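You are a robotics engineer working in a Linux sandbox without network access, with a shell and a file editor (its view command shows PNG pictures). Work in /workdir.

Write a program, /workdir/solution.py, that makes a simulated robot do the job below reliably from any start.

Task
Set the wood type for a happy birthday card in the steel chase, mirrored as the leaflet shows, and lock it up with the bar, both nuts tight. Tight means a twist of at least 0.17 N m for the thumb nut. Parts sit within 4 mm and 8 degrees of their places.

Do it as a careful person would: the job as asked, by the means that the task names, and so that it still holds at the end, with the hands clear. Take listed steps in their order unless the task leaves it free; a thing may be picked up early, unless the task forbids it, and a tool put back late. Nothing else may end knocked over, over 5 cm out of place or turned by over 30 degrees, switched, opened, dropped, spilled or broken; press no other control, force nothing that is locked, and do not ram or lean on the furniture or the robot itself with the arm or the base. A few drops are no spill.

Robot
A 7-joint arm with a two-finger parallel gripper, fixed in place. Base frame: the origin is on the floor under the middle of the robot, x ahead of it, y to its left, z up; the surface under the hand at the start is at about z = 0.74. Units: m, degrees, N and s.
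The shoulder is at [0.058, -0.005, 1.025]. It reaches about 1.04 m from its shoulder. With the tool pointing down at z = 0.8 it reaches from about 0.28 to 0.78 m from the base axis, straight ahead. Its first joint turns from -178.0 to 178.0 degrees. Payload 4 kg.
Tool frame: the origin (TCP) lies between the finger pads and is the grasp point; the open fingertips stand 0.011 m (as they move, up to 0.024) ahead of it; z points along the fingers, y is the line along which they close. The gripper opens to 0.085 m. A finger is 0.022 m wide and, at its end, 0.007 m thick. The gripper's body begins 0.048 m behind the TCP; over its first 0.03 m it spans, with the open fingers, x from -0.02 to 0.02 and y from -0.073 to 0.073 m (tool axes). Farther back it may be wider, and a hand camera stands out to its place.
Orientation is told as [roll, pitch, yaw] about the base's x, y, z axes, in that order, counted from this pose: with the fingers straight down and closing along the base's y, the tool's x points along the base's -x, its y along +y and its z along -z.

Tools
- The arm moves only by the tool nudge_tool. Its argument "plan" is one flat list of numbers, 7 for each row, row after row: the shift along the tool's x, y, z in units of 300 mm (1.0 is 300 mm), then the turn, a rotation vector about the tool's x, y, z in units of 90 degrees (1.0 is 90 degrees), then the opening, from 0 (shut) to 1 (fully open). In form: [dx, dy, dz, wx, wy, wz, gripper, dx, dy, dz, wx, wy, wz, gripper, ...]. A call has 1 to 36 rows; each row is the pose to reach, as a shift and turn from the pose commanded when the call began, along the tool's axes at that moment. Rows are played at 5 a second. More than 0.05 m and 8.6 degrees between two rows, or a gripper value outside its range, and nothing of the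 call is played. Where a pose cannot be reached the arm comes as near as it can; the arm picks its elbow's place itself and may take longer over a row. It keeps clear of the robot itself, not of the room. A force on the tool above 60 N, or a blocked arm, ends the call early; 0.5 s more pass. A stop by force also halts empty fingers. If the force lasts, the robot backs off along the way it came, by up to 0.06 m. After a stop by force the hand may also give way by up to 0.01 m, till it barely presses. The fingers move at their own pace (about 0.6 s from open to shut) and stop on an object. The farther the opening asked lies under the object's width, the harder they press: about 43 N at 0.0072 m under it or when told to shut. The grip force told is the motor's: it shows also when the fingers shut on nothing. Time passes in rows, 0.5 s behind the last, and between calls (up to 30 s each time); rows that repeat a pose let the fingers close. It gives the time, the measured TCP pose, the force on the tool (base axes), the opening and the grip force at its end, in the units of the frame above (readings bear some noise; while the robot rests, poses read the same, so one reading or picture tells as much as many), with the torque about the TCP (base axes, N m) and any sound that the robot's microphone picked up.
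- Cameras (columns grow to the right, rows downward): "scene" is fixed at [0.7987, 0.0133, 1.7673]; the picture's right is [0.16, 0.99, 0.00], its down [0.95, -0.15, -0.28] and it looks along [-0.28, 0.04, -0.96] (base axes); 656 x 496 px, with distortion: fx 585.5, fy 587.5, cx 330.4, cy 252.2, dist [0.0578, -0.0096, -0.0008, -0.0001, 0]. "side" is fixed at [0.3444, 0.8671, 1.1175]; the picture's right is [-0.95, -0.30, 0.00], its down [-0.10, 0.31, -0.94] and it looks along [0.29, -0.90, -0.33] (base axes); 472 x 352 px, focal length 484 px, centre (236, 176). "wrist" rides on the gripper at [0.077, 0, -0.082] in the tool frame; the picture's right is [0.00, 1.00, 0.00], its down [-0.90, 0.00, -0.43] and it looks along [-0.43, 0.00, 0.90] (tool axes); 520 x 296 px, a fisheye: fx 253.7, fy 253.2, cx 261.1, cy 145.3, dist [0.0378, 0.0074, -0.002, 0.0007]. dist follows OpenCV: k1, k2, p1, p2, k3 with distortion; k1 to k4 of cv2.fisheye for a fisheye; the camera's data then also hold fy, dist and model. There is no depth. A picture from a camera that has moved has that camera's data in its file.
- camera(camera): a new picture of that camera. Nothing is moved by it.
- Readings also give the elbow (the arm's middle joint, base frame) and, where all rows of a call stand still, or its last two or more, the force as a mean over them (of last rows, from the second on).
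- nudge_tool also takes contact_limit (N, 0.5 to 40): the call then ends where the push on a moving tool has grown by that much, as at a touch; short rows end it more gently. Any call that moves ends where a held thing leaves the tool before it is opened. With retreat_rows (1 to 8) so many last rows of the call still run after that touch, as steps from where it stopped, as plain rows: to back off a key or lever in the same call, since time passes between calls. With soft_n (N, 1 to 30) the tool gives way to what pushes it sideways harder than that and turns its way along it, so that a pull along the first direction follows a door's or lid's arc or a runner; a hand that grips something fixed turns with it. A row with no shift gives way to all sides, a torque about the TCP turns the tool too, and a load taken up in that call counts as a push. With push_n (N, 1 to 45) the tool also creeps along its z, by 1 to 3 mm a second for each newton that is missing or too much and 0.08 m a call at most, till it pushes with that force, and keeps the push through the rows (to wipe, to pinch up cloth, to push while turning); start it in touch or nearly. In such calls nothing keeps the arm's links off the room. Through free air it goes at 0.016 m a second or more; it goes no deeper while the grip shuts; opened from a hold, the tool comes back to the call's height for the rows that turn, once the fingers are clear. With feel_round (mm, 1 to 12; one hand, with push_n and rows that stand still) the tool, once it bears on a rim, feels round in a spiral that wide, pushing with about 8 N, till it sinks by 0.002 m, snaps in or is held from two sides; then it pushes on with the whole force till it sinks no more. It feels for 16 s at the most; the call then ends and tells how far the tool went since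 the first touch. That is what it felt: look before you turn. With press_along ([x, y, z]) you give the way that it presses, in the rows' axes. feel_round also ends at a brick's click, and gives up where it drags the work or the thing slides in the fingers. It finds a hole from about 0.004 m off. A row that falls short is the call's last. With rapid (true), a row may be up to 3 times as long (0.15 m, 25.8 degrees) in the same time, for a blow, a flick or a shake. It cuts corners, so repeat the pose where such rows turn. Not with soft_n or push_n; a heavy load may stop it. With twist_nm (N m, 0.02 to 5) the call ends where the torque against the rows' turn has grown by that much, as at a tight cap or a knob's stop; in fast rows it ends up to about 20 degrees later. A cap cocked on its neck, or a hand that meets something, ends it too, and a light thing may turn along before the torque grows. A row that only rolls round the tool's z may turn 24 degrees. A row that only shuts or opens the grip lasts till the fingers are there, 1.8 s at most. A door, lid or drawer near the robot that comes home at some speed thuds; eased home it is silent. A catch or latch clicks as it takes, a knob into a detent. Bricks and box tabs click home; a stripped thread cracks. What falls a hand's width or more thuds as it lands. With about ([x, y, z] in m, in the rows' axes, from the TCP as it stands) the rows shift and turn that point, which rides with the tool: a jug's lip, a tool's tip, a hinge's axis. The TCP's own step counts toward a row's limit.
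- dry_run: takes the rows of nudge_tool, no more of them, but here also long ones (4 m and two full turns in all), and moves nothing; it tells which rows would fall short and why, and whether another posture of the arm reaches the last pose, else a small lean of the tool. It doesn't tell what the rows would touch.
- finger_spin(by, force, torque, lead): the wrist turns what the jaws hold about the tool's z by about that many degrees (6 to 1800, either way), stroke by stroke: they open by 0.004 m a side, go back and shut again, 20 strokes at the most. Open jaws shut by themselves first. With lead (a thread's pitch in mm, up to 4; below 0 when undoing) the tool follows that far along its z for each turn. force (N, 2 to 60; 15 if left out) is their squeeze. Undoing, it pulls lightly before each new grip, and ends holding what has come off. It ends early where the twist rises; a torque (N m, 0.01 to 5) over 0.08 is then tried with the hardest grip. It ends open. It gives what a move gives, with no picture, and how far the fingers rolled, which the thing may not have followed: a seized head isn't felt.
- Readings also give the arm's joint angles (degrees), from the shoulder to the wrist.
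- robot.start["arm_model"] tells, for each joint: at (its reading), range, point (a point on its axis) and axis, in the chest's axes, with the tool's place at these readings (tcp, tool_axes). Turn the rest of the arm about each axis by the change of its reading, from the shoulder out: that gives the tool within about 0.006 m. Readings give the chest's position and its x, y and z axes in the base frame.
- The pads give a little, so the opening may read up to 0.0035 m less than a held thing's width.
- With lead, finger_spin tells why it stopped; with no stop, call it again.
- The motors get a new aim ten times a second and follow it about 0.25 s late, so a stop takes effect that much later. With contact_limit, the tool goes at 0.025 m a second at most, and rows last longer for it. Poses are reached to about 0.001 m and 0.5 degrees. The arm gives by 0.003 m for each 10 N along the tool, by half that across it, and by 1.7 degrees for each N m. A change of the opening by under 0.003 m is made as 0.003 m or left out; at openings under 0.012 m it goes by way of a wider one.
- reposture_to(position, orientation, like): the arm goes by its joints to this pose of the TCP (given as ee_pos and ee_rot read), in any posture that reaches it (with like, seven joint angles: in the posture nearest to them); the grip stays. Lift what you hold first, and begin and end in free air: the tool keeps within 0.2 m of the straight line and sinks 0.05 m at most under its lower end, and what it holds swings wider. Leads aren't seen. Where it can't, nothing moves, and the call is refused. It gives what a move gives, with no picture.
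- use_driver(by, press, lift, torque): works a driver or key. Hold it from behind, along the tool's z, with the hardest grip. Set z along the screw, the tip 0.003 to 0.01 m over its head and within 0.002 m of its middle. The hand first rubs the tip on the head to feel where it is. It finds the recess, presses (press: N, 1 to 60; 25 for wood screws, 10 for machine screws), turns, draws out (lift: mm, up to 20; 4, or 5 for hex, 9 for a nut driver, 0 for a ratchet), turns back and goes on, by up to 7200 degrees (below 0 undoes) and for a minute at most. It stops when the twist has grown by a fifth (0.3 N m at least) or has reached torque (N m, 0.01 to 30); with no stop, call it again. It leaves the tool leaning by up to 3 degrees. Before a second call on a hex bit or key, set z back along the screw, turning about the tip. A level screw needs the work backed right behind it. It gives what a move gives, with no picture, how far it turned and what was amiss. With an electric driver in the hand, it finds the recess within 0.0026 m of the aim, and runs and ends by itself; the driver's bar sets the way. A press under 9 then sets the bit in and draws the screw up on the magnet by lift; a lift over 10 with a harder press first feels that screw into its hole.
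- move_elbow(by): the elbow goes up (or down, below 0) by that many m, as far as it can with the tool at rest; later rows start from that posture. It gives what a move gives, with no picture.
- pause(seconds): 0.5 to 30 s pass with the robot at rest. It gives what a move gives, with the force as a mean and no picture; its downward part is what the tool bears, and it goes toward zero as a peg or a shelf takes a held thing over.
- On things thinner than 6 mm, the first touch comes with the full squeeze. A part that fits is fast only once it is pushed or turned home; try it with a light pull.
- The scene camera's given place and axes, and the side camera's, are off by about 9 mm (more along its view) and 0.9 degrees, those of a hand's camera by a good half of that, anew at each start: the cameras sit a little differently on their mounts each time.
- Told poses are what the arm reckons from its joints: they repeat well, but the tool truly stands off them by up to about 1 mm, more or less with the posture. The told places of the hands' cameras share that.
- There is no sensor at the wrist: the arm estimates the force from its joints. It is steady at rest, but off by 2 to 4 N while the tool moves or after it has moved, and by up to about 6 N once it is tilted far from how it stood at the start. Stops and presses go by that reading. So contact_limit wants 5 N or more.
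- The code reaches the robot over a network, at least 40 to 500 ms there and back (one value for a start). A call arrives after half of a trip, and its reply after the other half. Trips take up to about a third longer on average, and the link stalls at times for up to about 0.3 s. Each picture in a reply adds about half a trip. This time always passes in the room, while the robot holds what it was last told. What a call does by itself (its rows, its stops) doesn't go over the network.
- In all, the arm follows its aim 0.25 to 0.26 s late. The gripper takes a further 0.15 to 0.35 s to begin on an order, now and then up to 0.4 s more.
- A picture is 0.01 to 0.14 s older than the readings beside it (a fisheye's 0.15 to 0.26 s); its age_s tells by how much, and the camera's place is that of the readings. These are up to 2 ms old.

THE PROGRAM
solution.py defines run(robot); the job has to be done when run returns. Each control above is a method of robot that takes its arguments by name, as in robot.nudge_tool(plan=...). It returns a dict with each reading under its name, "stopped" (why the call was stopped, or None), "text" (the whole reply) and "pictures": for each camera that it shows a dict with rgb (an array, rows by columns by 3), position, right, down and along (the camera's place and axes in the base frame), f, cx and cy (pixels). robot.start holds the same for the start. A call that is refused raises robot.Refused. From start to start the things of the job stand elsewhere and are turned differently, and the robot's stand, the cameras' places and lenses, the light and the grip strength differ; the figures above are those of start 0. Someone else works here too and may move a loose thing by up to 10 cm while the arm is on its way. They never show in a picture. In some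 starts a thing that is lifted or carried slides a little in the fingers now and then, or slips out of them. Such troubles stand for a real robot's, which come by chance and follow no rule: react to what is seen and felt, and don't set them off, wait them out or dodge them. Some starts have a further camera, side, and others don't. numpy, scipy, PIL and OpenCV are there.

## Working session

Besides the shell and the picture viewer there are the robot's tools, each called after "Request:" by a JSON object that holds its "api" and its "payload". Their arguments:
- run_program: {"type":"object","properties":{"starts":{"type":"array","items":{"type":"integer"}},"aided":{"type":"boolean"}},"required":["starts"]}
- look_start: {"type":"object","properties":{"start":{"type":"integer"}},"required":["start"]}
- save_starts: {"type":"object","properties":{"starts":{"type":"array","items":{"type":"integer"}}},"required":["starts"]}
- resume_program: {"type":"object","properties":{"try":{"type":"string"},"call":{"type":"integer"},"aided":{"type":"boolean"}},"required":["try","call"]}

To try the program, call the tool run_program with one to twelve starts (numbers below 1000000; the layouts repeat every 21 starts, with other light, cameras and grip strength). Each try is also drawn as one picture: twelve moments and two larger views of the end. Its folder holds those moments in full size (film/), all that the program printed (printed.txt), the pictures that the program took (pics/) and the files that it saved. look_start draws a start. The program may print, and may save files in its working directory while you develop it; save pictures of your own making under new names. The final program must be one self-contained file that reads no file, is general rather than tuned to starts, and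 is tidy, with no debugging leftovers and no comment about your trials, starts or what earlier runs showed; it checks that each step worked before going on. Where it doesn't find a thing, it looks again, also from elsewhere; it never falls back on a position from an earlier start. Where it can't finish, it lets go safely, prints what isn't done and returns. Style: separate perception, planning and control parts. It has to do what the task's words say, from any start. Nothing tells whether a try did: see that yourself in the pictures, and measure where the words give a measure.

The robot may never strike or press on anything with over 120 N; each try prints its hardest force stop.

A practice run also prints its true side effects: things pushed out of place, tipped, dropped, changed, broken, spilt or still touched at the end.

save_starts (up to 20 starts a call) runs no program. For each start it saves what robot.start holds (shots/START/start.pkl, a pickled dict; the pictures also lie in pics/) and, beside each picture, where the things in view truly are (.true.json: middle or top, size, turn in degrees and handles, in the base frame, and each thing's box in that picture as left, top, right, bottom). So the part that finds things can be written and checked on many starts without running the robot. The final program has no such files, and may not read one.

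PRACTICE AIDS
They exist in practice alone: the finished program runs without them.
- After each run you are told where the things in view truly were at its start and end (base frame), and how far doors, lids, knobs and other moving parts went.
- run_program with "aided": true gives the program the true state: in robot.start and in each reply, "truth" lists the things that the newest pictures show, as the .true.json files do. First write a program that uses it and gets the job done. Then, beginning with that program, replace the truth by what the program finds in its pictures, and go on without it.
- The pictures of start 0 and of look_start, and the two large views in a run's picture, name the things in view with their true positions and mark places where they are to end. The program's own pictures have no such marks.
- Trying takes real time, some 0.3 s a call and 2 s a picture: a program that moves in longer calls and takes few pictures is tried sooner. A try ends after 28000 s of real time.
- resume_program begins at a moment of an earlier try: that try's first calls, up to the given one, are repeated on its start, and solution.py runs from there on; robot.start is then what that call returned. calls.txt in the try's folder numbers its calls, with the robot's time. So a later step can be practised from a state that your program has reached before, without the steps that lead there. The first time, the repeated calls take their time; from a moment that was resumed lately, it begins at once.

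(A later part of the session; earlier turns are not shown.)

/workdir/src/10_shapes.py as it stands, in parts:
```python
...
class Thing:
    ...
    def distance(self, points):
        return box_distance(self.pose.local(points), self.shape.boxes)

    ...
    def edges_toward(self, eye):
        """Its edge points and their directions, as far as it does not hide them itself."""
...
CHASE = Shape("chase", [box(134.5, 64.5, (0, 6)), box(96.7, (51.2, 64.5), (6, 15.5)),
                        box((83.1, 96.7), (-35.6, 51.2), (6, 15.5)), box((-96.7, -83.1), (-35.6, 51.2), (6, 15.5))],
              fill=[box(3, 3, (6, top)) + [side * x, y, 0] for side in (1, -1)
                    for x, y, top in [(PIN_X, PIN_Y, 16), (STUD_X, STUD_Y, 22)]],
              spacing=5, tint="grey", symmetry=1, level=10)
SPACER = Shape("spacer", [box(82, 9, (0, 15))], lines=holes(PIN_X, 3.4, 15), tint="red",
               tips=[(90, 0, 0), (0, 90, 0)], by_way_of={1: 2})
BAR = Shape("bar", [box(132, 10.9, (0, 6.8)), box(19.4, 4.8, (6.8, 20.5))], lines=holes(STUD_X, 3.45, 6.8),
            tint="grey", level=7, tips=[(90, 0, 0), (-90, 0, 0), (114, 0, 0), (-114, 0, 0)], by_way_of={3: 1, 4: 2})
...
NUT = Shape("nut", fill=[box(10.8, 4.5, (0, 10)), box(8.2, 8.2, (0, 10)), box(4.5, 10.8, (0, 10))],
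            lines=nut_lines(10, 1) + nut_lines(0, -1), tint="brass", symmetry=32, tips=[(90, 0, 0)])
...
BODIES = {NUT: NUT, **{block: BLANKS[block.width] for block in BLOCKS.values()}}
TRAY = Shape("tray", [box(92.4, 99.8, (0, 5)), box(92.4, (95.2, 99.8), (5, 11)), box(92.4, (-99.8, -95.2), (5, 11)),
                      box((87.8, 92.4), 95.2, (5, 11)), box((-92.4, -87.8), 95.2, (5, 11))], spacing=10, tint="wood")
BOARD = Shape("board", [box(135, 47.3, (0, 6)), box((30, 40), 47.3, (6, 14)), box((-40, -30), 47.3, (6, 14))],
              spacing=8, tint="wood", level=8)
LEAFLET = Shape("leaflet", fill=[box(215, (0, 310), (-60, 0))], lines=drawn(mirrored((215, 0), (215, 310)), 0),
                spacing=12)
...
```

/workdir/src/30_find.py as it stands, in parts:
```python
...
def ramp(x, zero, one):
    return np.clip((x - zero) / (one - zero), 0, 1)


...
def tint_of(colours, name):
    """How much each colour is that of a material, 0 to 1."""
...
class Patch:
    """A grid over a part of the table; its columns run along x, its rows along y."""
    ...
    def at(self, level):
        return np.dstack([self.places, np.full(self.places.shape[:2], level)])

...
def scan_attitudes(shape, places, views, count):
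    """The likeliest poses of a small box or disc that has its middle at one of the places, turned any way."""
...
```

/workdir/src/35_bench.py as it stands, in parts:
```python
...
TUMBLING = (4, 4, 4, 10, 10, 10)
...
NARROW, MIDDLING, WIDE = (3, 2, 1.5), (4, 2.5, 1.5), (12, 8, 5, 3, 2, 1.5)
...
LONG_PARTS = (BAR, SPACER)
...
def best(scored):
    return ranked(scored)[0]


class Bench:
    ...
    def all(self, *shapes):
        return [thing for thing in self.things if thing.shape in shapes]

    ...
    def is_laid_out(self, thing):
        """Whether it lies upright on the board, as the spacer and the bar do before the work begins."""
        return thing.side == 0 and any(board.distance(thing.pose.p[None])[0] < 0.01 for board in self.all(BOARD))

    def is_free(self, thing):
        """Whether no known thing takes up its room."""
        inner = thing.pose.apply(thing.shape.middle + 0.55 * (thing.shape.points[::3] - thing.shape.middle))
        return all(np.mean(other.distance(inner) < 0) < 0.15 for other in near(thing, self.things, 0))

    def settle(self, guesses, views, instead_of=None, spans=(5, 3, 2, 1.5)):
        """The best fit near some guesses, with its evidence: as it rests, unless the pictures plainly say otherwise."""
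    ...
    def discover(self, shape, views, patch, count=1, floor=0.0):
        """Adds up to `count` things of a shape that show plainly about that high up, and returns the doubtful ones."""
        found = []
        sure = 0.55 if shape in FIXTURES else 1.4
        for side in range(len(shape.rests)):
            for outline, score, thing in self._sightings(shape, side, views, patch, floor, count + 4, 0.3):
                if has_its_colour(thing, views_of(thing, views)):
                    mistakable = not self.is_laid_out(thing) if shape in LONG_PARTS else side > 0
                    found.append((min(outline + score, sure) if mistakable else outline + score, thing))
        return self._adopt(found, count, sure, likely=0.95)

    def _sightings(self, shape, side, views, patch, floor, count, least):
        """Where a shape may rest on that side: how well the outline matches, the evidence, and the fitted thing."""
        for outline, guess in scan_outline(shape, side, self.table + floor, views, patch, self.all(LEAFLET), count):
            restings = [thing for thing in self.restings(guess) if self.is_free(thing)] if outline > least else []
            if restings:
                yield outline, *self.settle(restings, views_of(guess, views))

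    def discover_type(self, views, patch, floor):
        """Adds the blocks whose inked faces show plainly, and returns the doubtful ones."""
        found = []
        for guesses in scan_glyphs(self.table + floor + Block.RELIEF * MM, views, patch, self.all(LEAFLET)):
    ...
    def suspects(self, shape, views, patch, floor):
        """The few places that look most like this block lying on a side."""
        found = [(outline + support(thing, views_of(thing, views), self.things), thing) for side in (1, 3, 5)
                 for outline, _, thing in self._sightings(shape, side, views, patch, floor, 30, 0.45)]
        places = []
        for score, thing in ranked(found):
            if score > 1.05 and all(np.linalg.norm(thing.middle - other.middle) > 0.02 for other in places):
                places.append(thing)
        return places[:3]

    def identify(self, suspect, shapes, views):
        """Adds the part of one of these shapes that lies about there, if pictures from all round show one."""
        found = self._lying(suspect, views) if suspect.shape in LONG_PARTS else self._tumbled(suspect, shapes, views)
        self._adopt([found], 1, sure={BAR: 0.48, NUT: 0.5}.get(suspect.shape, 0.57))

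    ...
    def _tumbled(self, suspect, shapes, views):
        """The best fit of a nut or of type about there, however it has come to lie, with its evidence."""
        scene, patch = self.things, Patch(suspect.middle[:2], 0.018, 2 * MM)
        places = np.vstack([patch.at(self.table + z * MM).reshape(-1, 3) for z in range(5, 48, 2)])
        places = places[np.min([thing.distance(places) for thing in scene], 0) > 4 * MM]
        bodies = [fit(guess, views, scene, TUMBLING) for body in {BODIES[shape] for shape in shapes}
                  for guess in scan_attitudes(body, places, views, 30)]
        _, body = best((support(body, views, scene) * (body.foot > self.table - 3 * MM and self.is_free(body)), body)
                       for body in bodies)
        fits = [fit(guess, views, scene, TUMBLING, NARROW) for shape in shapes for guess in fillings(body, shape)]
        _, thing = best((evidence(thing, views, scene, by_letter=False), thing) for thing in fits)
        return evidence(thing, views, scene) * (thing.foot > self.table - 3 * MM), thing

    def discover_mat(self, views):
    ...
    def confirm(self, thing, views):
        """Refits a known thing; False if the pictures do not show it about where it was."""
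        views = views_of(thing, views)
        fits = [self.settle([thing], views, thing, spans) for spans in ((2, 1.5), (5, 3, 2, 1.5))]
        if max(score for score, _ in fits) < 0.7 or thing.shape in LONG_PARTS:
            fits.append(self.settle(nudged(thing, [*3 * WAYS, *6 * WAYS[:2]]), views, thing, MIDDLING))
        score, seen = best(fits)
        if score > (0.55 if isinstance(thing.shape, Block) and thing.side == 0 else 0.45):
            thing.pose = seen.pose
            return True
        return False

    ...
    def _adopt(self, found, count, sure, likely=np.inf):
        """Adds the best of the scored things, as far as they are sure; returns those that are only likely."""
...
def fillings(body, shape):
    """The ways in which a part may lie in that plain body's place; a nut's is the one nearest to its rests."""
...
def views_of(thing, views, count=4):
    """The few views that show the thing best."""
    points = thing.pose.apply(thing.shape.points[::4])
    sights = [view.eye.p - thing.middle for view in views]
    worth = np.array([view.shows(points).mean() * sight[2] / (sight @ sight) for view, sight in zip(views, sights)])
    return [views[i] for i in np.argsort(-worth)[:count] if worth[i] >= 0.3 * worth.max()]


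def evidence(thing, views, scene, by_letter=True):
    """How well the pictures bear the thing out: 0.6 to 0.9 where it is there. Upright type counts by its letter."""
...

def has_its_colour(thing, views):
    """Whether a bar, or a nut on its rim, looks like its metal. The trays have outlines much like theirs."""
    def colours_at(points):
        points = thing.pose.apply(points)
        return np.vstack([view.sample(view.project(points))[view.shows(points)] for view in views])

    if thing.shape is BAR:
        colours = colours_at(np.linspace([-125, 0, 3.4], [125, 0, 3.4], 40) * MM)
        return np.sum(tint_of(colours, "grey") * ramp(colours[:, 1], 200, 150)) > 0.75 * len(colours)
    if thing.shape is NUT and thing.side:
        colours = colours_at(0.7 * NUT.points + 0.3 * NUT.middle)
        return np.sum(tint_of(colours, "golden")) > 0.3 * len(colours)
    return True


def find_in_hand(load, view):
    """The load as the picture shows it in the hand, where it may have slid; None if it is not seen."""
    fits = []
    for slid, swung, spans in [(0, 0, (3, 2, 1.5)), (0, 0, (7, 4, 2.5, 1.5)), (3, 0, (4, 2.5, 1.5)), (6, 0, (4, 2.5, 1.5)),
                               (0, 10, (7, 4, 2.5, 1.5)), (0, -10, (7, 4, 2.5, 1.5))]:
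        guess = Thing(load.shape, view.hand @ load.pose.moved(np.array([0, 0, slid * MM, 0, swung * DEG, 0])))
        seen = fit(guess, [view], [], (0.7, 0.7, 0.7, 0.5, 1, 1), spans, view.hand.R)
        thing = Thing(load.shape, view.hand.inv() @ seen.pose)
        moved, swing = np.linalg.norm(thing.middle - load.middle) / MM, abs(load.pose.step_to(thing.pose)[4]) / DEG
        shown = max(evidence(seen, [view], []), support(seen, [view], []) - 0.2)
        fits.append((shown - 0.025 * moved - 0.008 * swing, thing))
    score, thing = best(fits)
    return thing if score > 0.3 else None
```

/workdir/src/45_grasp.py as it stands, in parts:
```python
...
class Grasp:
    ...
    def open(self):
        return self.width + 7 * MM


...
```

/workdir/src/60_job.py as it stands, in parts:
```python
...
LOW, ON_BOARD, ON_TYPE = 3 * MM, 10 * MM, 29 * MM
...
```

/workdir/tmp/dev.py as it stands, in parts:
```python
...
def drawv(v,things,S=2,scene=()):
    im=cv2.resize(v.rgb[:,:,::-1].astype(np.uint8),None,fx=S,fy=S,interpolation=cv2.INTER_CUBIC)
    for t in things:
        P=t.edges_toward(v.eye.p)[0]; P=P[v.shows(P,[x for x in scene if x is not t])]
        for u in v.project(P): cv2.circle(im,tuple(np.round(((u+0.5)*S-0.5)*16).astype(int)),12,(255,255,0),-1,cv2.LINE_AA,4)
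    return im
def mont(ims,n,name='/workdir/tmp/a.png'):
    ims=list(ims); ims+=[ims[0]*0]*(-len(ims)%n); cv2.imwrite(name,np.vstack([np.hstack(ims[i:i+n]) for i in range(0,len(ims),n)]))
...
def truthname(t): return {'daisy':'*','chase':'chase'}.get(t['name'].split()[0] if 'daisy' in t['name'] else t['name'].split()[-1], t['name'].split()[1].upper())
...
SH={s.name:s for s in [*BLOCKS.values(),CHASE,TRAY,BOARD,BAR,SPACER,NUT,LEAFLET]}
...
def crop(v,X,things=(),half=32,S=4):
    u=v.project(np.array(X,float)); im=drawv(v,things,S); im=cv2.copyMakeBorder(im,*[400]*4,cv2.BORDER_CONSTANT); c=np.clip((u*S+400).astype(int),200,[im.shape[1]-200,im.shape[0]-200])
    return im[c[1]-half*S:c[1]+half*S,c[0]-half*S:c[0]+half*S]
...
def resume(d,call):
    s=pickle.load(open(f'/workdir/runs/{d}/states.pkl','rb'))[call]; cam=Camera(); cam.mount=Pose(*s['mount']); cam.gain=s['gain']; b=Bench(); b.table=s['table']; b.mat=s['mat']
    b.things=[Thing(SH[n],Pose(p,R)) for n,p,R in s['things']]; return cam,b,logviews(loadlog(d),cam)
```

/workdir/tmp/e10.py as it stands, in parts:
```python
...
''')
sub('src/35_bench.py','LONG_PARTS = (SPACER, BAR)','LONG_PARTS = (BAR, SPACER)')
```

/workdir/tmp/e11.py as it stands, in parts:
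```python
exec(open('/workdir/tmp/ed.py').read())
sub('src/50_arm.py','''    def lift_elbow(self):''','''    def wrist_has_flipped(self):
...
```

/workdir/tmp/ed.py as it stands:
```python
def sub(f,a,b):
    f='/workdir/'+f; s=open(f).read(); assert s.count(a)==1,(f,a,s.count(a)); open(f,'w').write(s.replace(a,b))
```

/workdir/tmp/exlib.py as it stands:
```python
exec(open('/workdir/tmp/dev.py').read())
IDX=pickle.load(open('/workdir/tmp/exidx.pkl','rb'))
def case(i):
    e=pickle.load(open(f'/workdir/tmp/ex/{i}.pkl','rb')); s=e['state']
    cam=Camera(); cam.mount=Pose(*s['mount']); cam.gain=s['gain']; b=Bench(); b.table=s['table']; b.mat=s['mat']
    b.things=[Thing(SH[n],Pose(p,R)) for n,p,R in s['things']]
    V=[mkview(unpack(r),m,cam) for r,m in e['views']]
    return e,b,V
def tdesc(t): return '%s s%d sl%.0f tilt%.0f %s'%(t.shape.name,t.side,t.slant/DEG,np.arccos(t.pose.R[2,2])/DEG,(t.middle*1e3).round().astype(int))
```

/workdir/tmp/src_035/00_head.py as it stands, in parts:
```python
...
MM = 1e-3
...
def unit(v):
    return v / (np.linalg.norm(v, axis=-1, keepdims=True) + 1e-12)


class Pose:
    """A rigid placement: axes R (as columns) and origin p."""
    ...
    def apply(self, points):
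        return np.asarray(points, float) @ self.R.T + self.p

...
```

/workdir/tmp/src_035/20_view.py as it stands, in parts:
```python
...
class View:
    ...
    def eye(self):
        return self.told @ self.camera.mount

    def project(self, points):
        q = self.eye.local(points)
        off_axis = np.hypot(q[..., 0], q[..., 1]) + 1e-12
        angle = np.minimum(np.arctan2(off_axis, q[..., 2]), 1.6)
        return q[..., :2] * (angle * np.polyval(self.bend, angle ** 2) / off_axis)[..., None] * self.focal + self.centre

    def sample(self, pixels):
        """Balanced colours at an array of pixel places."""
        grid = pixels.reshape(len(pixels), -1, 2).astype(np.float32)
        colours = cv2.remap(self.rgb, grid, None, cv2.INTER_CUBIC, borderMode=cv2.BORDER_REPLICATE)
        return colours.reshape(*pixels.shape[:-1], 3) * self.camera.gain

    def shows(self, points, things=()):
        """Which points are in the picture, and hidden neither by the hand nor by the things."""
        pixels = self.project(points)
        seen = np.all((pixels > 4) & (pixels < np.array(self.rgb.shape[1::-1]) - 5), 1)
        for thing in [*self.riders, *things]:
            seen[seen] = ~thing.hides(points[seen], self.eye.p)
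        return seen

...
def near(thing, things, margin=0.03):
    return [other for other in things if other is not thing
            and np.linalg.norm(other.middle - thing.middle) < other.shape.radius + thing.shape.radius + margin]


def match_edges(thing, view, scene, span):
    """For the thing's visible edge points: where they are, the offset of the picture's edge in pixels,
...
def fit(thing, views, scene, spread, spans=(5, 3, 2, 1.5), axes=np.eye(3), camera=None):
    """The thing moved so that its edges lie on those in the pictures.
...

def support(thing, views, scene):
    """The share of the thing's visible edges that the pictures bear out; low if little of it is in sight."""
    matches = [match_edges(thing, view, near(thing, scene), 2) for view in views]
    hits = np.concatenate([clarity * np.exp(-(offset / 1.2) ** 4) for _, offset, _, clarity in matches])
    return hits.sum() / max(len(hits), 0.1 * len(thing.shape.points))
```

```bash
cd /workdir; cat > tmp/own.py <<'EOF'
def own_support(thing, views, scene):
    scene, hits = near(thing, scene, 0.06), []
    for view in views:
        points, offset, gradient, clarity = match_edges(thing, view, scene, 2)
        known, tangents = np.hstack([np.zeros((2, 0, 3))] + [other.edges_toward(view.eye.p) for other in scene])
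        close = unit(known - view.eye.p) @ unit(thing.middle - view.eye.p) > 0.97
        known, tangents = known[close], tangents[close]
        seen = view.shows(known, scene)
        sights, known = unit(points - view.eye.p), unit(known[seen] - view.eye.p)
        normals = unit(np.cross(known, tangents[seen]))
        borrowed = (sights @ known.T > np.cos(0.04)) & (abs(sights @ normals.T) < 0.008) & (abs(unit(gradient) @ normals.T) > 0.94)
        hits += list((clarity * np.exp(-(offset / 1.2) ** 4))[~borrowed.any(1)])
    return np.sum(hits) / max(len(hits), 0.1 * len(thing.shape.points))
EOF
cat > tmp/t17.py <<'EOF'
exec(open('/workdir/tmp/exlib.py').read()); exec(open('/workdir/tmp/own.py').read())
import re
k=int(sys.argv[1]); out=[]
L=[l.split() for f in (0,1) for l in open(f'tmp/t11_{f}.txt') if ' c0.' in l]
sel=[int(l[0]) for l in L if float(l[4][1:])>0.44]+[x[0] for x in IDX[521:] if x[3] not in('bar','spacer')]
for i in sel[k::2]:
    e,b,V=case(i); sh=SH[e['name']]
    if e['new'] and isinstance(sh,Block): sh=SH[truthname(e['new'][0])]
    if e['res']!='[]': sh=SH[eval(e['res'])[0][0]]; b.things=[t for t in b.things if not(t.shape is sh and np.linalg.norm(t.middle-e['X'])<0.04)]
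    scene=b.things; patch=Patch(e['X'][:2],0.018,2*MM)
    places=np.vstack([patch.at(b.table+z*MM).reshape(-1,3) for z in range(5,48,2)]); places=places[np.min([t.distance(places) for t in scene],0)>4*MM]
    B=[fit(g,V,scene,TUMBLING) for g in scan_attitudes(BODIES[sh],places,V,30)]
    B=[x for x in B if x.foot>b.table-3*MM and b.is_free(x)]
    if not B: print(i,'none'); continue
    o,body=best((own_support(x,V,scene),x) for x in B)
    F=[fit(g,V,scene,TUMBLING,NARROW) for g in fillings(body,sh)]
    _,f=best((evidence(t,V,scene,False),t) for t in F)
    tr=min(e['truth'] or [dict(name='letter e block',centre=[0,0,0],tilt=0)],key=lambda t:np.linalg.norm(f.middle-t['centre']))
    dist=np.linalg.norm(f.middle-tr['centre'])
    out.append((i,f.shape.name,f.pose.p,f.pose.R,dist))
    print('o%.2f'%o,'O%.2f'%own_support(f,V,scene),'e%.2f'%evidence(f,V,scene),i,e['d'][1:3]+e['d'][9:],len(V),tdesc(f),'TRUE' if dist<0.004 else '%.0fmm'%(dist*1e3),e['res'][:12],flush=True)
pickle.dump(out,open(f'/workdir/tmp/t17_{k}.pkl','wb'))
EOF
export OMP_NUM_THREADS=1 OPENBLAS_NUM_THREADS=1; (timeout 560 python -u tmp/t17.py 0 > tmp/t17_0.txt 2>&1 &) ; timeout 560 python -u tmp/t17.py 1 > tmp/t17_1.txt 2>&1; sleep 15; cat tmp/t17_?.txt | wc -l; grep -h TRUE tmp/t17_?.txt | sort | head -14; echo; grep -hv TRUE tmp/t17_?.txt | sort -r | head -32
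```

```text
185
o0.57 O0.53 e0.56 528 3695 5 T s1 sl0 tilt90 [714 335 755] TRUE []
o0.57 O0.62 e0.78 5 2731 5 A s0 sl2 tilt2 [557  47 756] TRUE [('A', 0)]
o0.65 O0.62 e0.68 244 3544 5 B s1 sl0 tilt90 [ 538 -224  757] TRUE [('B', 1)]
o0.65 O0.63 e0.63 240 3544 5 Y s5 sl1 tilt179 [652   0 758] TRUE [('Y', 5)]
o0.66 O0.65 e0.69 225 3455 5 I s2 sl1 tilt91 [707 343 751] TRUE []
o0.66 O0.67 e0.71 97 3044 5 Y s4 sl0 tilt90 [620 -17 757] TRUE [('Y', 4)]
o0.66 O0.73 e0.73 521 3693 4 I s2 sl0 tilt90 [774 177 746] TRUE [('I', 1)]
o0.67 O0.64 e0.64 71 3043 5 T s5 sl1 tilt179 [605 314 757] TRUE [('T', 5)]
o0.68 O0.66 e0.70 236 3455 5 I s1 sl0 tilt90 [707 343 751] TRUE [('I', 1)]
o0.70 O0.70 e0.69 477 3555 5 P s5 sl22 tilt158 [562 342 760] TRUE []
o0.70 O0.72 e0.77 106 3046 5 I s2 sl18 tilt108 [684 137 754] TRUE []
o0.70 O0.74 e0.79 241 3544 5 Y s0 sl2 tilt2 [420 255 753] TRUE [('Y', 0)]
o0.71 O0.68 e0.72 6 2731 5 H s0 sl0 tilt0 [448 315 750] TRUE [('H', 0)]
o0.73 O0.79 e0.76 66 2949 5 D s0 sl1 tilt1 [580 258 752] TRUE [('D', 0)]

o0.84 O0.83 e0.83 182 3452 5 nut s1 sl45 tilt45 [420 138 766] 60mm []
o0.83 O0.82 e0.83 112 3048 5 nut s0 sl2 tilt2 [556 115 752] 44mm [('nut', 0)]
o0.82 O0.81 e0.81 354 3545 5 nut s0 sl1 tilt1 [480 134 745] 140mm [('nut', 0)]
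o0.57 O0.54 e0.55 355 3545 5 nut s1 sl1 tilt89 [ 669 -124  753] 48mm []
o0.51 O0.49 e0.50 335 3544 5 P s5 sl15 tilt165 [567  -9 760] 11mm []
o0.48 O0.51 e0.51 11 2837 5 P s5 sl10 tilt170 [ 592 -243  751] 138mm []
o0.37 O0.37 e0.37 539 3695 5 T s2 sl3 tilt87 [685 124 755] 120mm []
o0.35 O0.35 e0.42 222 3455 4 I s5 sl13 tilt167 [776   1 767] 188mm []
o0.35 O0.35 e0.35 533 3695 3 T s2 sl14 tilt104 [751 565 770] 233mm []
o0.35 O0.31 e0.49 195 3455 5 I s2 sl20 tilt70 [503  76 777] 19mm []
o0.33 O0.28 e0.31 587 3695 5 T s5 sl18 tilt162 [708  96 750] 155mm []
o0.32 O0.28 e0.39 583 3695 5 T s2 sl9 tilt82 [660 267 762] 35mm []
o0.31 O0.34 e0.43 403 3552 5 T s5 sl22 tilt158 [567  28 774] 16mm []
o0.31 O0.29 e0.31 586 3695 5 T s1 sl21 tilt108 [693 165 770] 98mm []
o0.30 O0.30 e0.49 194 3455 5 I s2 sl18 tilt72 [502  76 776] 19mm []
o0.29 O0.30 e0.31 546 3695 5 T s1 sl20 tilt108 [694 165 770] 98mm []
o0.29 O0.26 e0.42 56 2948 5 * s1 sl28 tilt118 [564 -43 776] 18mm []
o0.28 O0.27 e0.40 437 3552 5 T s1 sl11 tilt99 [ 694 -124  750] 114mm []
o0.28 O0.21 e0.39 391 3552 5 T s2 sl8 tilt89 [566  29 775] 18mm []
o0.27 O0.33 e0.34 595 3695 5 T s1 sl19 tilt71 [712  45 770] 194mm []
o0.27 O0.28 e0.31 544 3695 5 T s5 sl19 tilt161 [708  97 750] 154mm []
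o0.27 O0.27 e0.41 40 2946 5 H s5 sl40 tilt140 [534  69 750] 923mm []
o0.27 O0.25 e0.25 609 3695 4 T s5 sl16 tilt164 [ 651 -397  754] 189mm []
o0.26 O0.26 e0.30 597 3695 5 T s3 sl27 tilt117 [714 -22 759] 191mm []
o0.26 O0.22 e0.46 431 3552 5 T s1 sl8 tilt92 [541  83 775] 17mm []
o0.26 O0.21 e0.42 380 3552 5 T s5 sl20 tilt160 [572  28 778] 21mm []
o0.25 O0.25 e0.27 529 3695 5 T s5 sl17 tilt163 [715 313 756] 22mm []
o0.25 O0.24 e0.44 126 3443 5 H s1 sl14 tilt104 [644 -73 750] 115mm []
o0.25 O0.24 e0.36 588 3695 5 T s5 sl44 tilt136 [694 257 760] 15mm []
o0.25 O0.21 e0.35 577 3695 5 T s2 sl4 tilt94 [543 384 767] 179mm []
o0.25 O0.20 e0.40 290 3544 5 H s5 sl5 tilt175 [510 -12 777] 19mm []
o0.25 O0.20 e0.35 554 3695 5 T s5 sl20 tilt160 [503 122 775] 17mm []
```

```bash
cd /workdir; cat > tmp/t18.py <<'EOF'
exec(open('/workdir/tmp/exlib.py').read()); exec(open('/workdir/tmp/own.py').read())
d,call,name=sys.argv[1],int(sys.argv[2]),sys.argv[3]; X=np.array(eval(sys.argv[4]))*MM; lo,hi,most=map(int,sys.argv[5:8])
cam,b,V=resume(d,call); V=[v for v in V if lo<v.call<hi]
n=0; i=0
while i<len(V)-2 and n<most:
    G=V[i:i+3]; i+=1
    if G[2].call-G[0].call>8 or abs(G[0].hand.R-G[2].hand.R).max()>0.03 or np.ptp([v.hand.p[2] for v in G])>0.003: continue
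    sides=sorted(np.linalg.norm(G[a].hand.p-G[c].hand.p) for a,c in((0,1),(1,2),(0,2)))
    if abs(sides[0]-0.092)>0.004 or abs(sides[2]-0.12)>0.004: continue
    C=np.mean([v.eye.apply(0.22*unit(np.array([0,-0.15,1]))) for v in G],0)
    if abs(C-X)[:2].max()>0.19: continue
    n+=1; t0=time.time(); F=[]
    for floor in (LOW,ON_TYPE):
      for side in (1,3,5):
        for o,_,t in b._sightings(SH[name],side,G,Patch(C[:2],0.2,1.3*MM),floor,30,0.35):
            W=views_of(t,G); F.append((o,support(t,W,b.things),own_support(t,W,b.things),np.linalg.norm((t.middle-X)[:2])<0.016,t))
    fmt=lambda f:'%.2f/%.2f/%.2f'%f[:3]
    R=sorted(F,key=lambda f:-f[0]-f[2])
    print(G[0].call,'off',((C-X)[:2]*1e3).round(),len(F),'%.0fs'%(time.time()-t0),'TRUE',[fmt(f) for f in R if f[3]][:2],'FALSE',[fmt(f) for f in R if not f[3]][:5],flush=True)
EOF
export OMP_NUM_THREADS=1 OPENBLAS_NUM_THREADS=1; timeout 560 python -u tmp/t18.py 036_start95 321 T "(714,335,756)" 282 830 8; timeout 200 python -u - <<'EOF'
exec(open('/workdir/tmp/exlib.py').read()); exec(open('/workdir/tmp/own.py').read())
for i in (528,244,240,225,355,477,106):
    e,b,V=case(i); sh=SH[truthname(e['new'][0]) if e['new'] else e['name']]
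    b.things=[t for t in b.things if not(t.shape is sh and np.linalg.norm(t.middle-e['X'])<0.04)]
    s,f=b._tumbled(Thing(sh,Pose(e['X']-sh.middle)),[sh],V)
    print(i,['%.2f/%.2f'%(evidence(f,[v],b.things),own_support(f,[v],b.things)) for v in V])
EOF
```

```text
286 off [-4. 44.] 71 6s TRUE ['0.53/0.57/0.56', '0.57/0.46/0.45'] FALSE ['0.60/0.34/0.34', '0.69/0.20/0.20', '0.74/0.29/0.10', '0.58/0.23/0.24', '0.57/0.22/0.22']
323 off [-15.  40.] 83 8s TRUE ['0.44/0.48/0.48'] FALSE ['0.57/0.32/0.37', '0.44/0.53/0.50', '0.57/0.36/0.36', '0.56/0.34/0.33', '0.65/0.33/0.23']
359 off [-79. 116.] 78 6s TRUE ['0.39/0.53/0.52'] FALSE ['0.68/0.43/0.43', '0.66/0.40/0.40', '0.61/0.42/0.42', '0.63/0.38/0.38', '0.79/0.54/0.21']
371 off [-88. -54.] 85 8s TRUE ['0.43/0.42/0.42'] FALSE ['0.54/0.62/0.66', '0.60/0.33/0.30', '0.69/0.35/0.19', '0.68/0.34/0.19', '0.53/0.53/0.32']
418 off [ 92. 120.] 76 7s TRUE ['0.48/0.46/0.46', '0.45/0.43/0.43'] FALSE ['0.66/0.71/0.71', '0.52/0.69/0.69', '0.53/0.65/0.65', '0.44/0.74/0.74', '0.53/0.63/0.63']
436 off [ 91. -58.] 89 9s TRUE ['0.40/0.42/0.42'] FALSE ['0.99/0.53/0.11', '0.76/0.41/0.18', '0.82/0.23/0.07', '0.67/0.43/0.19', '0.61/0.26/0.20']
528 ['0.42/0.42', '0.57/0.58', '0.55/0.61', '0.55/0.51', '0.57/0.57']
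244 ['0.64/0.64', '0.66/0.59', '0.63/0.59', '0.73/0.69', '0.61/0.61']
240 ['0.69/0.66', '0.44/0.44', '0.65/0.68', '0.72/0.72', '0.67/0.67']
225 ['0.57/0.57', '0.69/0.69', '0.68/0.68', '0.64/0.61', '0.71/0.71']
355 ['0.50/0.50', '0.52/0.50', '0.44/0.44', '0.64/0.66', '0.65/0.65']
477 ['0.72/0.73', '0.63/0.60', '0.71/0.78', '0.74/0.72', '0.67/0.67']
106 ['0.71/0.65', '0.57/0.58', '0.74/0.69', '0.90/0.88', '0.81/0.80']
```

```bash
cd /workdir; sed -i 's/^    print(G\[0\].call,.*/&\n    ims+=[crop(views_of(f[4],G)[0],f[4].middle,[f[4]],36,2) for f in sorted([f for f in F if not f[3]],key=lambda f:-f[2]-0.5*f[0])[:8]]; mont(ims,8)/; s/^n=0; i=0/n=0; i=0; ims=[]/' tmp/t18.py; export OMP_NUM_THREADS=1 OPENBLAS_NUM_THREADS=1; timeout 560 python -u tmp/t18.py 036_start95 321 T "(714,335,756)" 282 830 8 > /dev/null
```

```text
(no output)
```

View /workdir/tmp/a.png

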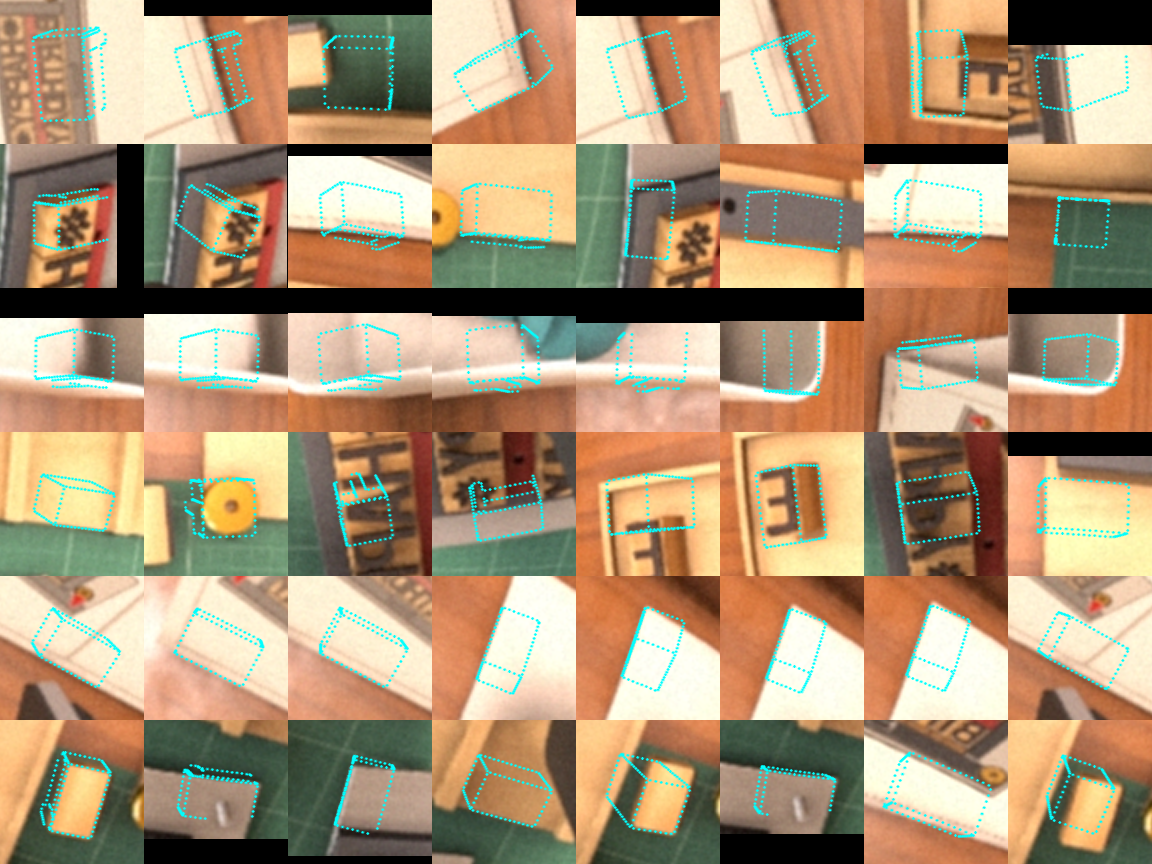

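```bash
cd /workdir; cat > tmp/e12.py <<'EOF'
exec(open('/workdir/tmp/ed.py').read())
s=open('src/20_view.py').read()
a=s.index('def support(')
s=s[:a]+'''def support(thing, views, scene, own=False):
    """The share of the thing's visible edges that the pictures bear out; low if little of it is in sight.
    With `own`, edges do not count where the scene has one of its own in the same place of the picture."""
    scene, hits = near(thing, scene), []
    for view in views:
        points, offset, gradient, clarity = match_edges(thing, view, scene, 2)
        counted = ~is_borrowed(points, gradient, view, scene) if own and scene else ...
        hits += list((clarity * np.exp(-(offset / 1.2) ** 4))[counted])
    return np.sum(hits) / max(len(hits), 0.1 * len(thing.shape.points))


def is_borrowed(points, gradients, view, scene):
    """Which edge points are seen along an edge of the scene."""
    known, tangents = np.hstack([other.edges_toward(view.eye.p) for other in scene])
    sights, known_sights = unit(points - view.eye.p), unit(known - view.eye.p)
    close = sights @ known_sights.T > np.cos(0.04)
    seen = close.any(0)
    seen[seen] = view.shows(known[seen], scene)
    normals = unit(np.cross(known_sights[seen], tangents[seen])).T
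    return np.any(close[:, seen] & (abs(sights @ normals) < 0.008) & (abs(unit(gradients) @ normals) > 0.94), 1)
'''
open('src/20_view.py','w').write(s)

s=open('src/35_bench.py').read()
a=s.index('def has_its_colour('); b=s.index('def find_in_hand(')
s=s[:a]+'''def has_its_colour(thing, views, scene):
    """Whether a bar, or a small part on its side, looks like its material. Much else has outlines like theirs."""
    if thing.shape is BAR:
        points, tint, share = thing.pose.apply(np.linspace([-125, 0, 3.4], [125, 0, 3.4], 40) * MM), "steel", 0.75
        colours = np.vstack([view.sample(view.project(points))[view.shows(points)] for view in views])
        return tint_of(colours, tint).sum() > share * len(colours)
    if thing.shape in BODIES and thing.side:
        body = BODIES[thing.shape]
        points, tint = thing.pose.apply(0.7 * body.points + 0.3 * body.middle), "golden" if body is NUT else "wood"
        shares = [np.mean(tint_of(view.sample(view.project(points)), tint) * view.shows(points, near(thing, scene)))
                  for view in views]
        return max(shares) > (0.35 if body is NUT else 0.55)
    return True


'''+s[b:]
open('src/35_bench.py','w').write(s)
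sub('src/35_bench.py','''        points, tint, share = thing.pose.apply(np.linspace([-125, 0, 3.4], [125, 0, 3.4], 40) * MM), "steel", 0.75
        colours = np.vstack([view.sample(view.project(points))[view.shows(points)] for view in views])
        return tint_of(colours, tint).sum() > share * len(colours)
''','''        points = thing.pose.apply(np.linspace([-125, 0, 3.4], [125, 0, 3.4], 40) * MM)
        colours = np.vstack([view.sample(view.project(points))[view.shows(points)] for view in views])
        return np.sum(tint_of(colours, "grey") * ramp(colours[:, 1], 200, 150)) > 0.75 * len(colours)
''')
sub('src/35_bench.py','''                if has_its_colour(thing, views_of(thing, views)):
                    mistakable = not self.is_laid_out(thing) if shape in LONG_PARTS else side > 0
                    found.append((min(outline + score, sure) if mistakable else outline + score, thing))
''','''                mistakable = not self.is_laid_out(thing) if shape in LONG_PARTS else side > 0
                found.append((min(outline + score, sure) if mistakable else outline + score, thing))
''')
sub('src/35_bench.py','''            if restings:
                yield outline, *self.settle(restings, views_of(guess, views))
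''','''            if restings:
                close = views_of(guess, views)
                score, thing = self.settle(restings, close)
                if has_its_colour(thing, close, self.things):
                    yield outline, score, thing
''')
sub('src/35_bench.py','''        found = [(outline + support(thing, views_of(thing, views), self.things), thing) for side in (1, 3, 5)
                 for outline, _, thing in self._sightings(shape, side, views, patch, floor, 30, 0.45)]
''','''        found = [(outline / 2 + support(thing, views_of(thing, views), self.things, own=True), thing)
                 for side in (1, 3, 5) for outline, _, thing in self._sightings(shape, side, views, patch, floor, 40, 0.33)]
''')
sub('src/35_bench.py','if score > 1.05 and all(','if score > 0.58 and all(')
sub('src/35_bench.py','''        self._adopt([found], 1, sure={BAR: 0.48, NUT: 0.5}.get(suspect.shape, 0.57))''','''        self._adopt([found], 1, sure={BAR: 0.48, SPACER: 0.55}.get(suspect.shape, 0.44))''')
sub('src/35_bench.py','''        _, body = best((support(body, views, scene) * (body.foot > self.table - 3 * MM and self.is_free(body)), body)
                       for body in bodies)
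''','''        bodies = [body for body in bodies if body.foot > self.table - 3 * MM and self.is_free(body)]
        if not bodies:
            return 0.0, None
        score, body = best((support(body, views, scene, own=True), body) for body in bodies)
''')
sub('src/35_bench.py','''        _, thing = best((evidence(thing, views, scene, by_letter=False), thing) for thing in fits)
        return evidence(thing, views, scene) * (thing.foot > self.table - 3 * MM), thing
''','''        return score, best((evidence(thing, views, scene, by_letter=False), thing) for thing in fits)[1]
''')
sub('src/35_bench.py','''        if score > (0.55 if isinstance(thing.shape, Block) and thing.side == 0 else 0.45):
''','''        if thing.side and thing.shape in BODIES:  # its edges are faint, so only those that tell are counted
            score = support(seen, views, [other for other in self.things if other is not thing], own=True) + 0.1
        if score > (0.55 if isinstance(thing.shape, Block) and thing.side == 0 else 0.45):
''')
EOF
python tmp/e12.py; cat > tmp/t18.py <<'EOF'
exec(open('/workdir/tmp/exlib.py').read())
d,call,name=sys.argv[1],int(sys.argv[2]),sys.argv[3]; X=np.array(eval(sys.argv[4]))*MM; lo,hi,most=map(int,sys.argv[5:8])
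cam,b,V=resume(d,call); V=[v for v in V if lo<v.call<hi]
b.things=[t for t in b.things if not(t.shape is SH[name] and np.linalg.norm(t.middle-X)<0.03)]
n=0; i=0; ims=[]
while i<len(V)-2 and n<most:
    G=V[i:i+3]; i+=1
    if G[2].call-G[0].call>8 or abs(G[0].hand.R-G[2].hand.R).max()>0.03 or np.ptp([v.hand.p[2] for v in G])>0.003: continue
    sides=sorted(np.linalg.norm(G[a].hand.p-G[c].hand.p) for a,c in((0,1),(1,2),(0,2)))
    if abs(sides[0]-0.092)>0.004 or abs(sides[2]-0.12)>0.004: continue
    C=np.mean([v.eye.apply(0.22*unit(np.array([0,-0.15,1]))) for v in G],0)
    n+=1; t0=time.time(); F=[]
    for floor in (LOW,ON_TYPE):
      for side in (1,3,5):
        for o,_,t in b._sightings(SH[name],side,G,Patch(C[:2],0.2,1.3*MM),floor,40,0.33):
            F.append((o/2+support(t,views_of(t,G),b.things,True),np.linalg.norm((t.middle-X)[:2])<0.016,t))
    R=sorted(F,key=lambda f:-f[0])
    print(G[0].call,'off',((C-X)[:2]*1e3).round(),len(F),'%.0fs'%(time.time()-t0),'TRUE',['%.2f'%f[0] for f in R if f[1]][:2],'FALSE',['%.2f'%f[0] for f in R if not f[1]][:6],flush=True)
    ims+=[crop(views_of(f[2],G)[0],f[2].middle,[f[2]],36,2) for f in [f for f in R if not f[1] and f[0]>0.58][:3]]
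if ims: mont(ims,8,f'/workdir/tmp/a{d[-2:]}.png')
EOF
export OMP_NUM_THREADS=1 OPENBLAS_NUM_THREADS=1; timeout 560 python -u tmp/t18.py 036_start95 321 T "(714,335,756)" 282 830 14
```

```text
286 off [-4. 44.] 63 8s TRUE ['0.83', '0.74'] FALSE ['0.60', '0.55', '0.52', '0.51', '0.48', '0.47']
323 off [-15.  40.] 78 9s TRUE ['0.70'] FALSE ['0.72', '0.65', '0.61', '0.58', '0.55', '0.55']
359 off [-79. 116.] 58 7s TRUE ['0.72', '0.37'] FALSE ['0.77', '0.73', '0.70', '0.69', '0.67', '0.65']
371 off [-88. -54.] 100 10s TRUE ['0.64'] FALSE ['0.93', '0.62', '0.62', '0.61', '0.53', '0.53']
418 off [ 92. 120.] 76 9s TRUE ['0.69', '0.66'] FALSE ['0.73', '0.59', '0.57', '0.54', '0.52', '0.49']
436 off [ 91. -58.] 99 13s TRUE ['0.62'] FALSE ['0.56', '0.52', '0.50', '0.48', '0.47', '0.47']
462 off [-268.  125.] 40 7s TRUE [] FALSE ['0.79', '0.63', '0.60', '0.59', '0.59', '0.57']
499 off [-250.  -55.] 110 14s TRUE [] FALSE ['0.53', '0.49', '0.47', '0.45', '0.44', '0.44']
505 off [ -88. -236.] 95 10s TRUE [] FALSE ['0.74', '0.71', '0.68', '0.67', '0.67', '0.65']
561 off [  91. -236.] 92 12s TRUE [] FALSE ['0.71', '0.52', '0.52', '0.50', '0.49', '0.48']
587 off [-268. -234.] 46 7s TRUE [] FALSE ['0.91', '0.62', '0.56', '0.54', '0.46', '0.46']
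645 off [ -88. -415.] 98 8s TRUE [] FALSE ['0.71', '0.67', '0.66', '0.66', '0.65', '0.64']
682 off [  91. -413.] 76 10s TRUE [] FALSE ['0.63', '0.52', '0.50', '0.49', '0.48', '0.48']
699 off [-268. -414.] 61 8s TRUE [] FALSE ['0.67', '0.64', '0.63', '0.61', '0.61', '0.60']
```

View /workdir/tmp/a95.png

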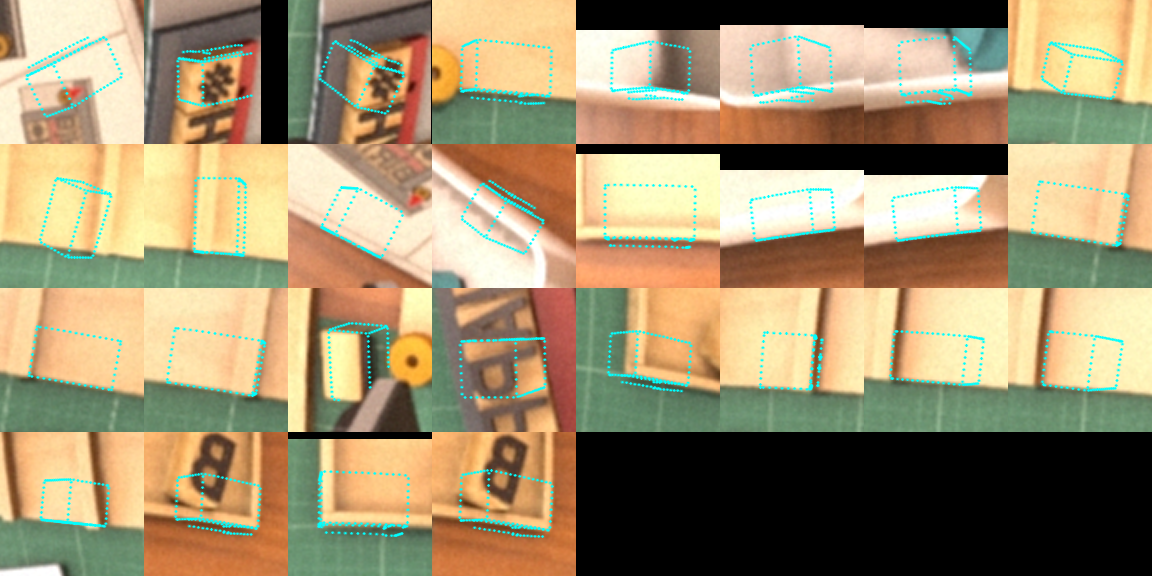

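```bash
cd /workdir; timeout 300 python - <<'EOF'
exec(open('/workdir/tmp/exlib.py').read())
cam,b,V=resume('036_start95',321)
W=[v for v in V if v.call in (373,507,563,647)]
mont([drawv(v,b.all(TRAY,BOARD,CHASE,LEAFLET,BAR,NUT),2,b.things)[:420] for v in W[:3]],1)
EOF
```

```text
(no output)
```

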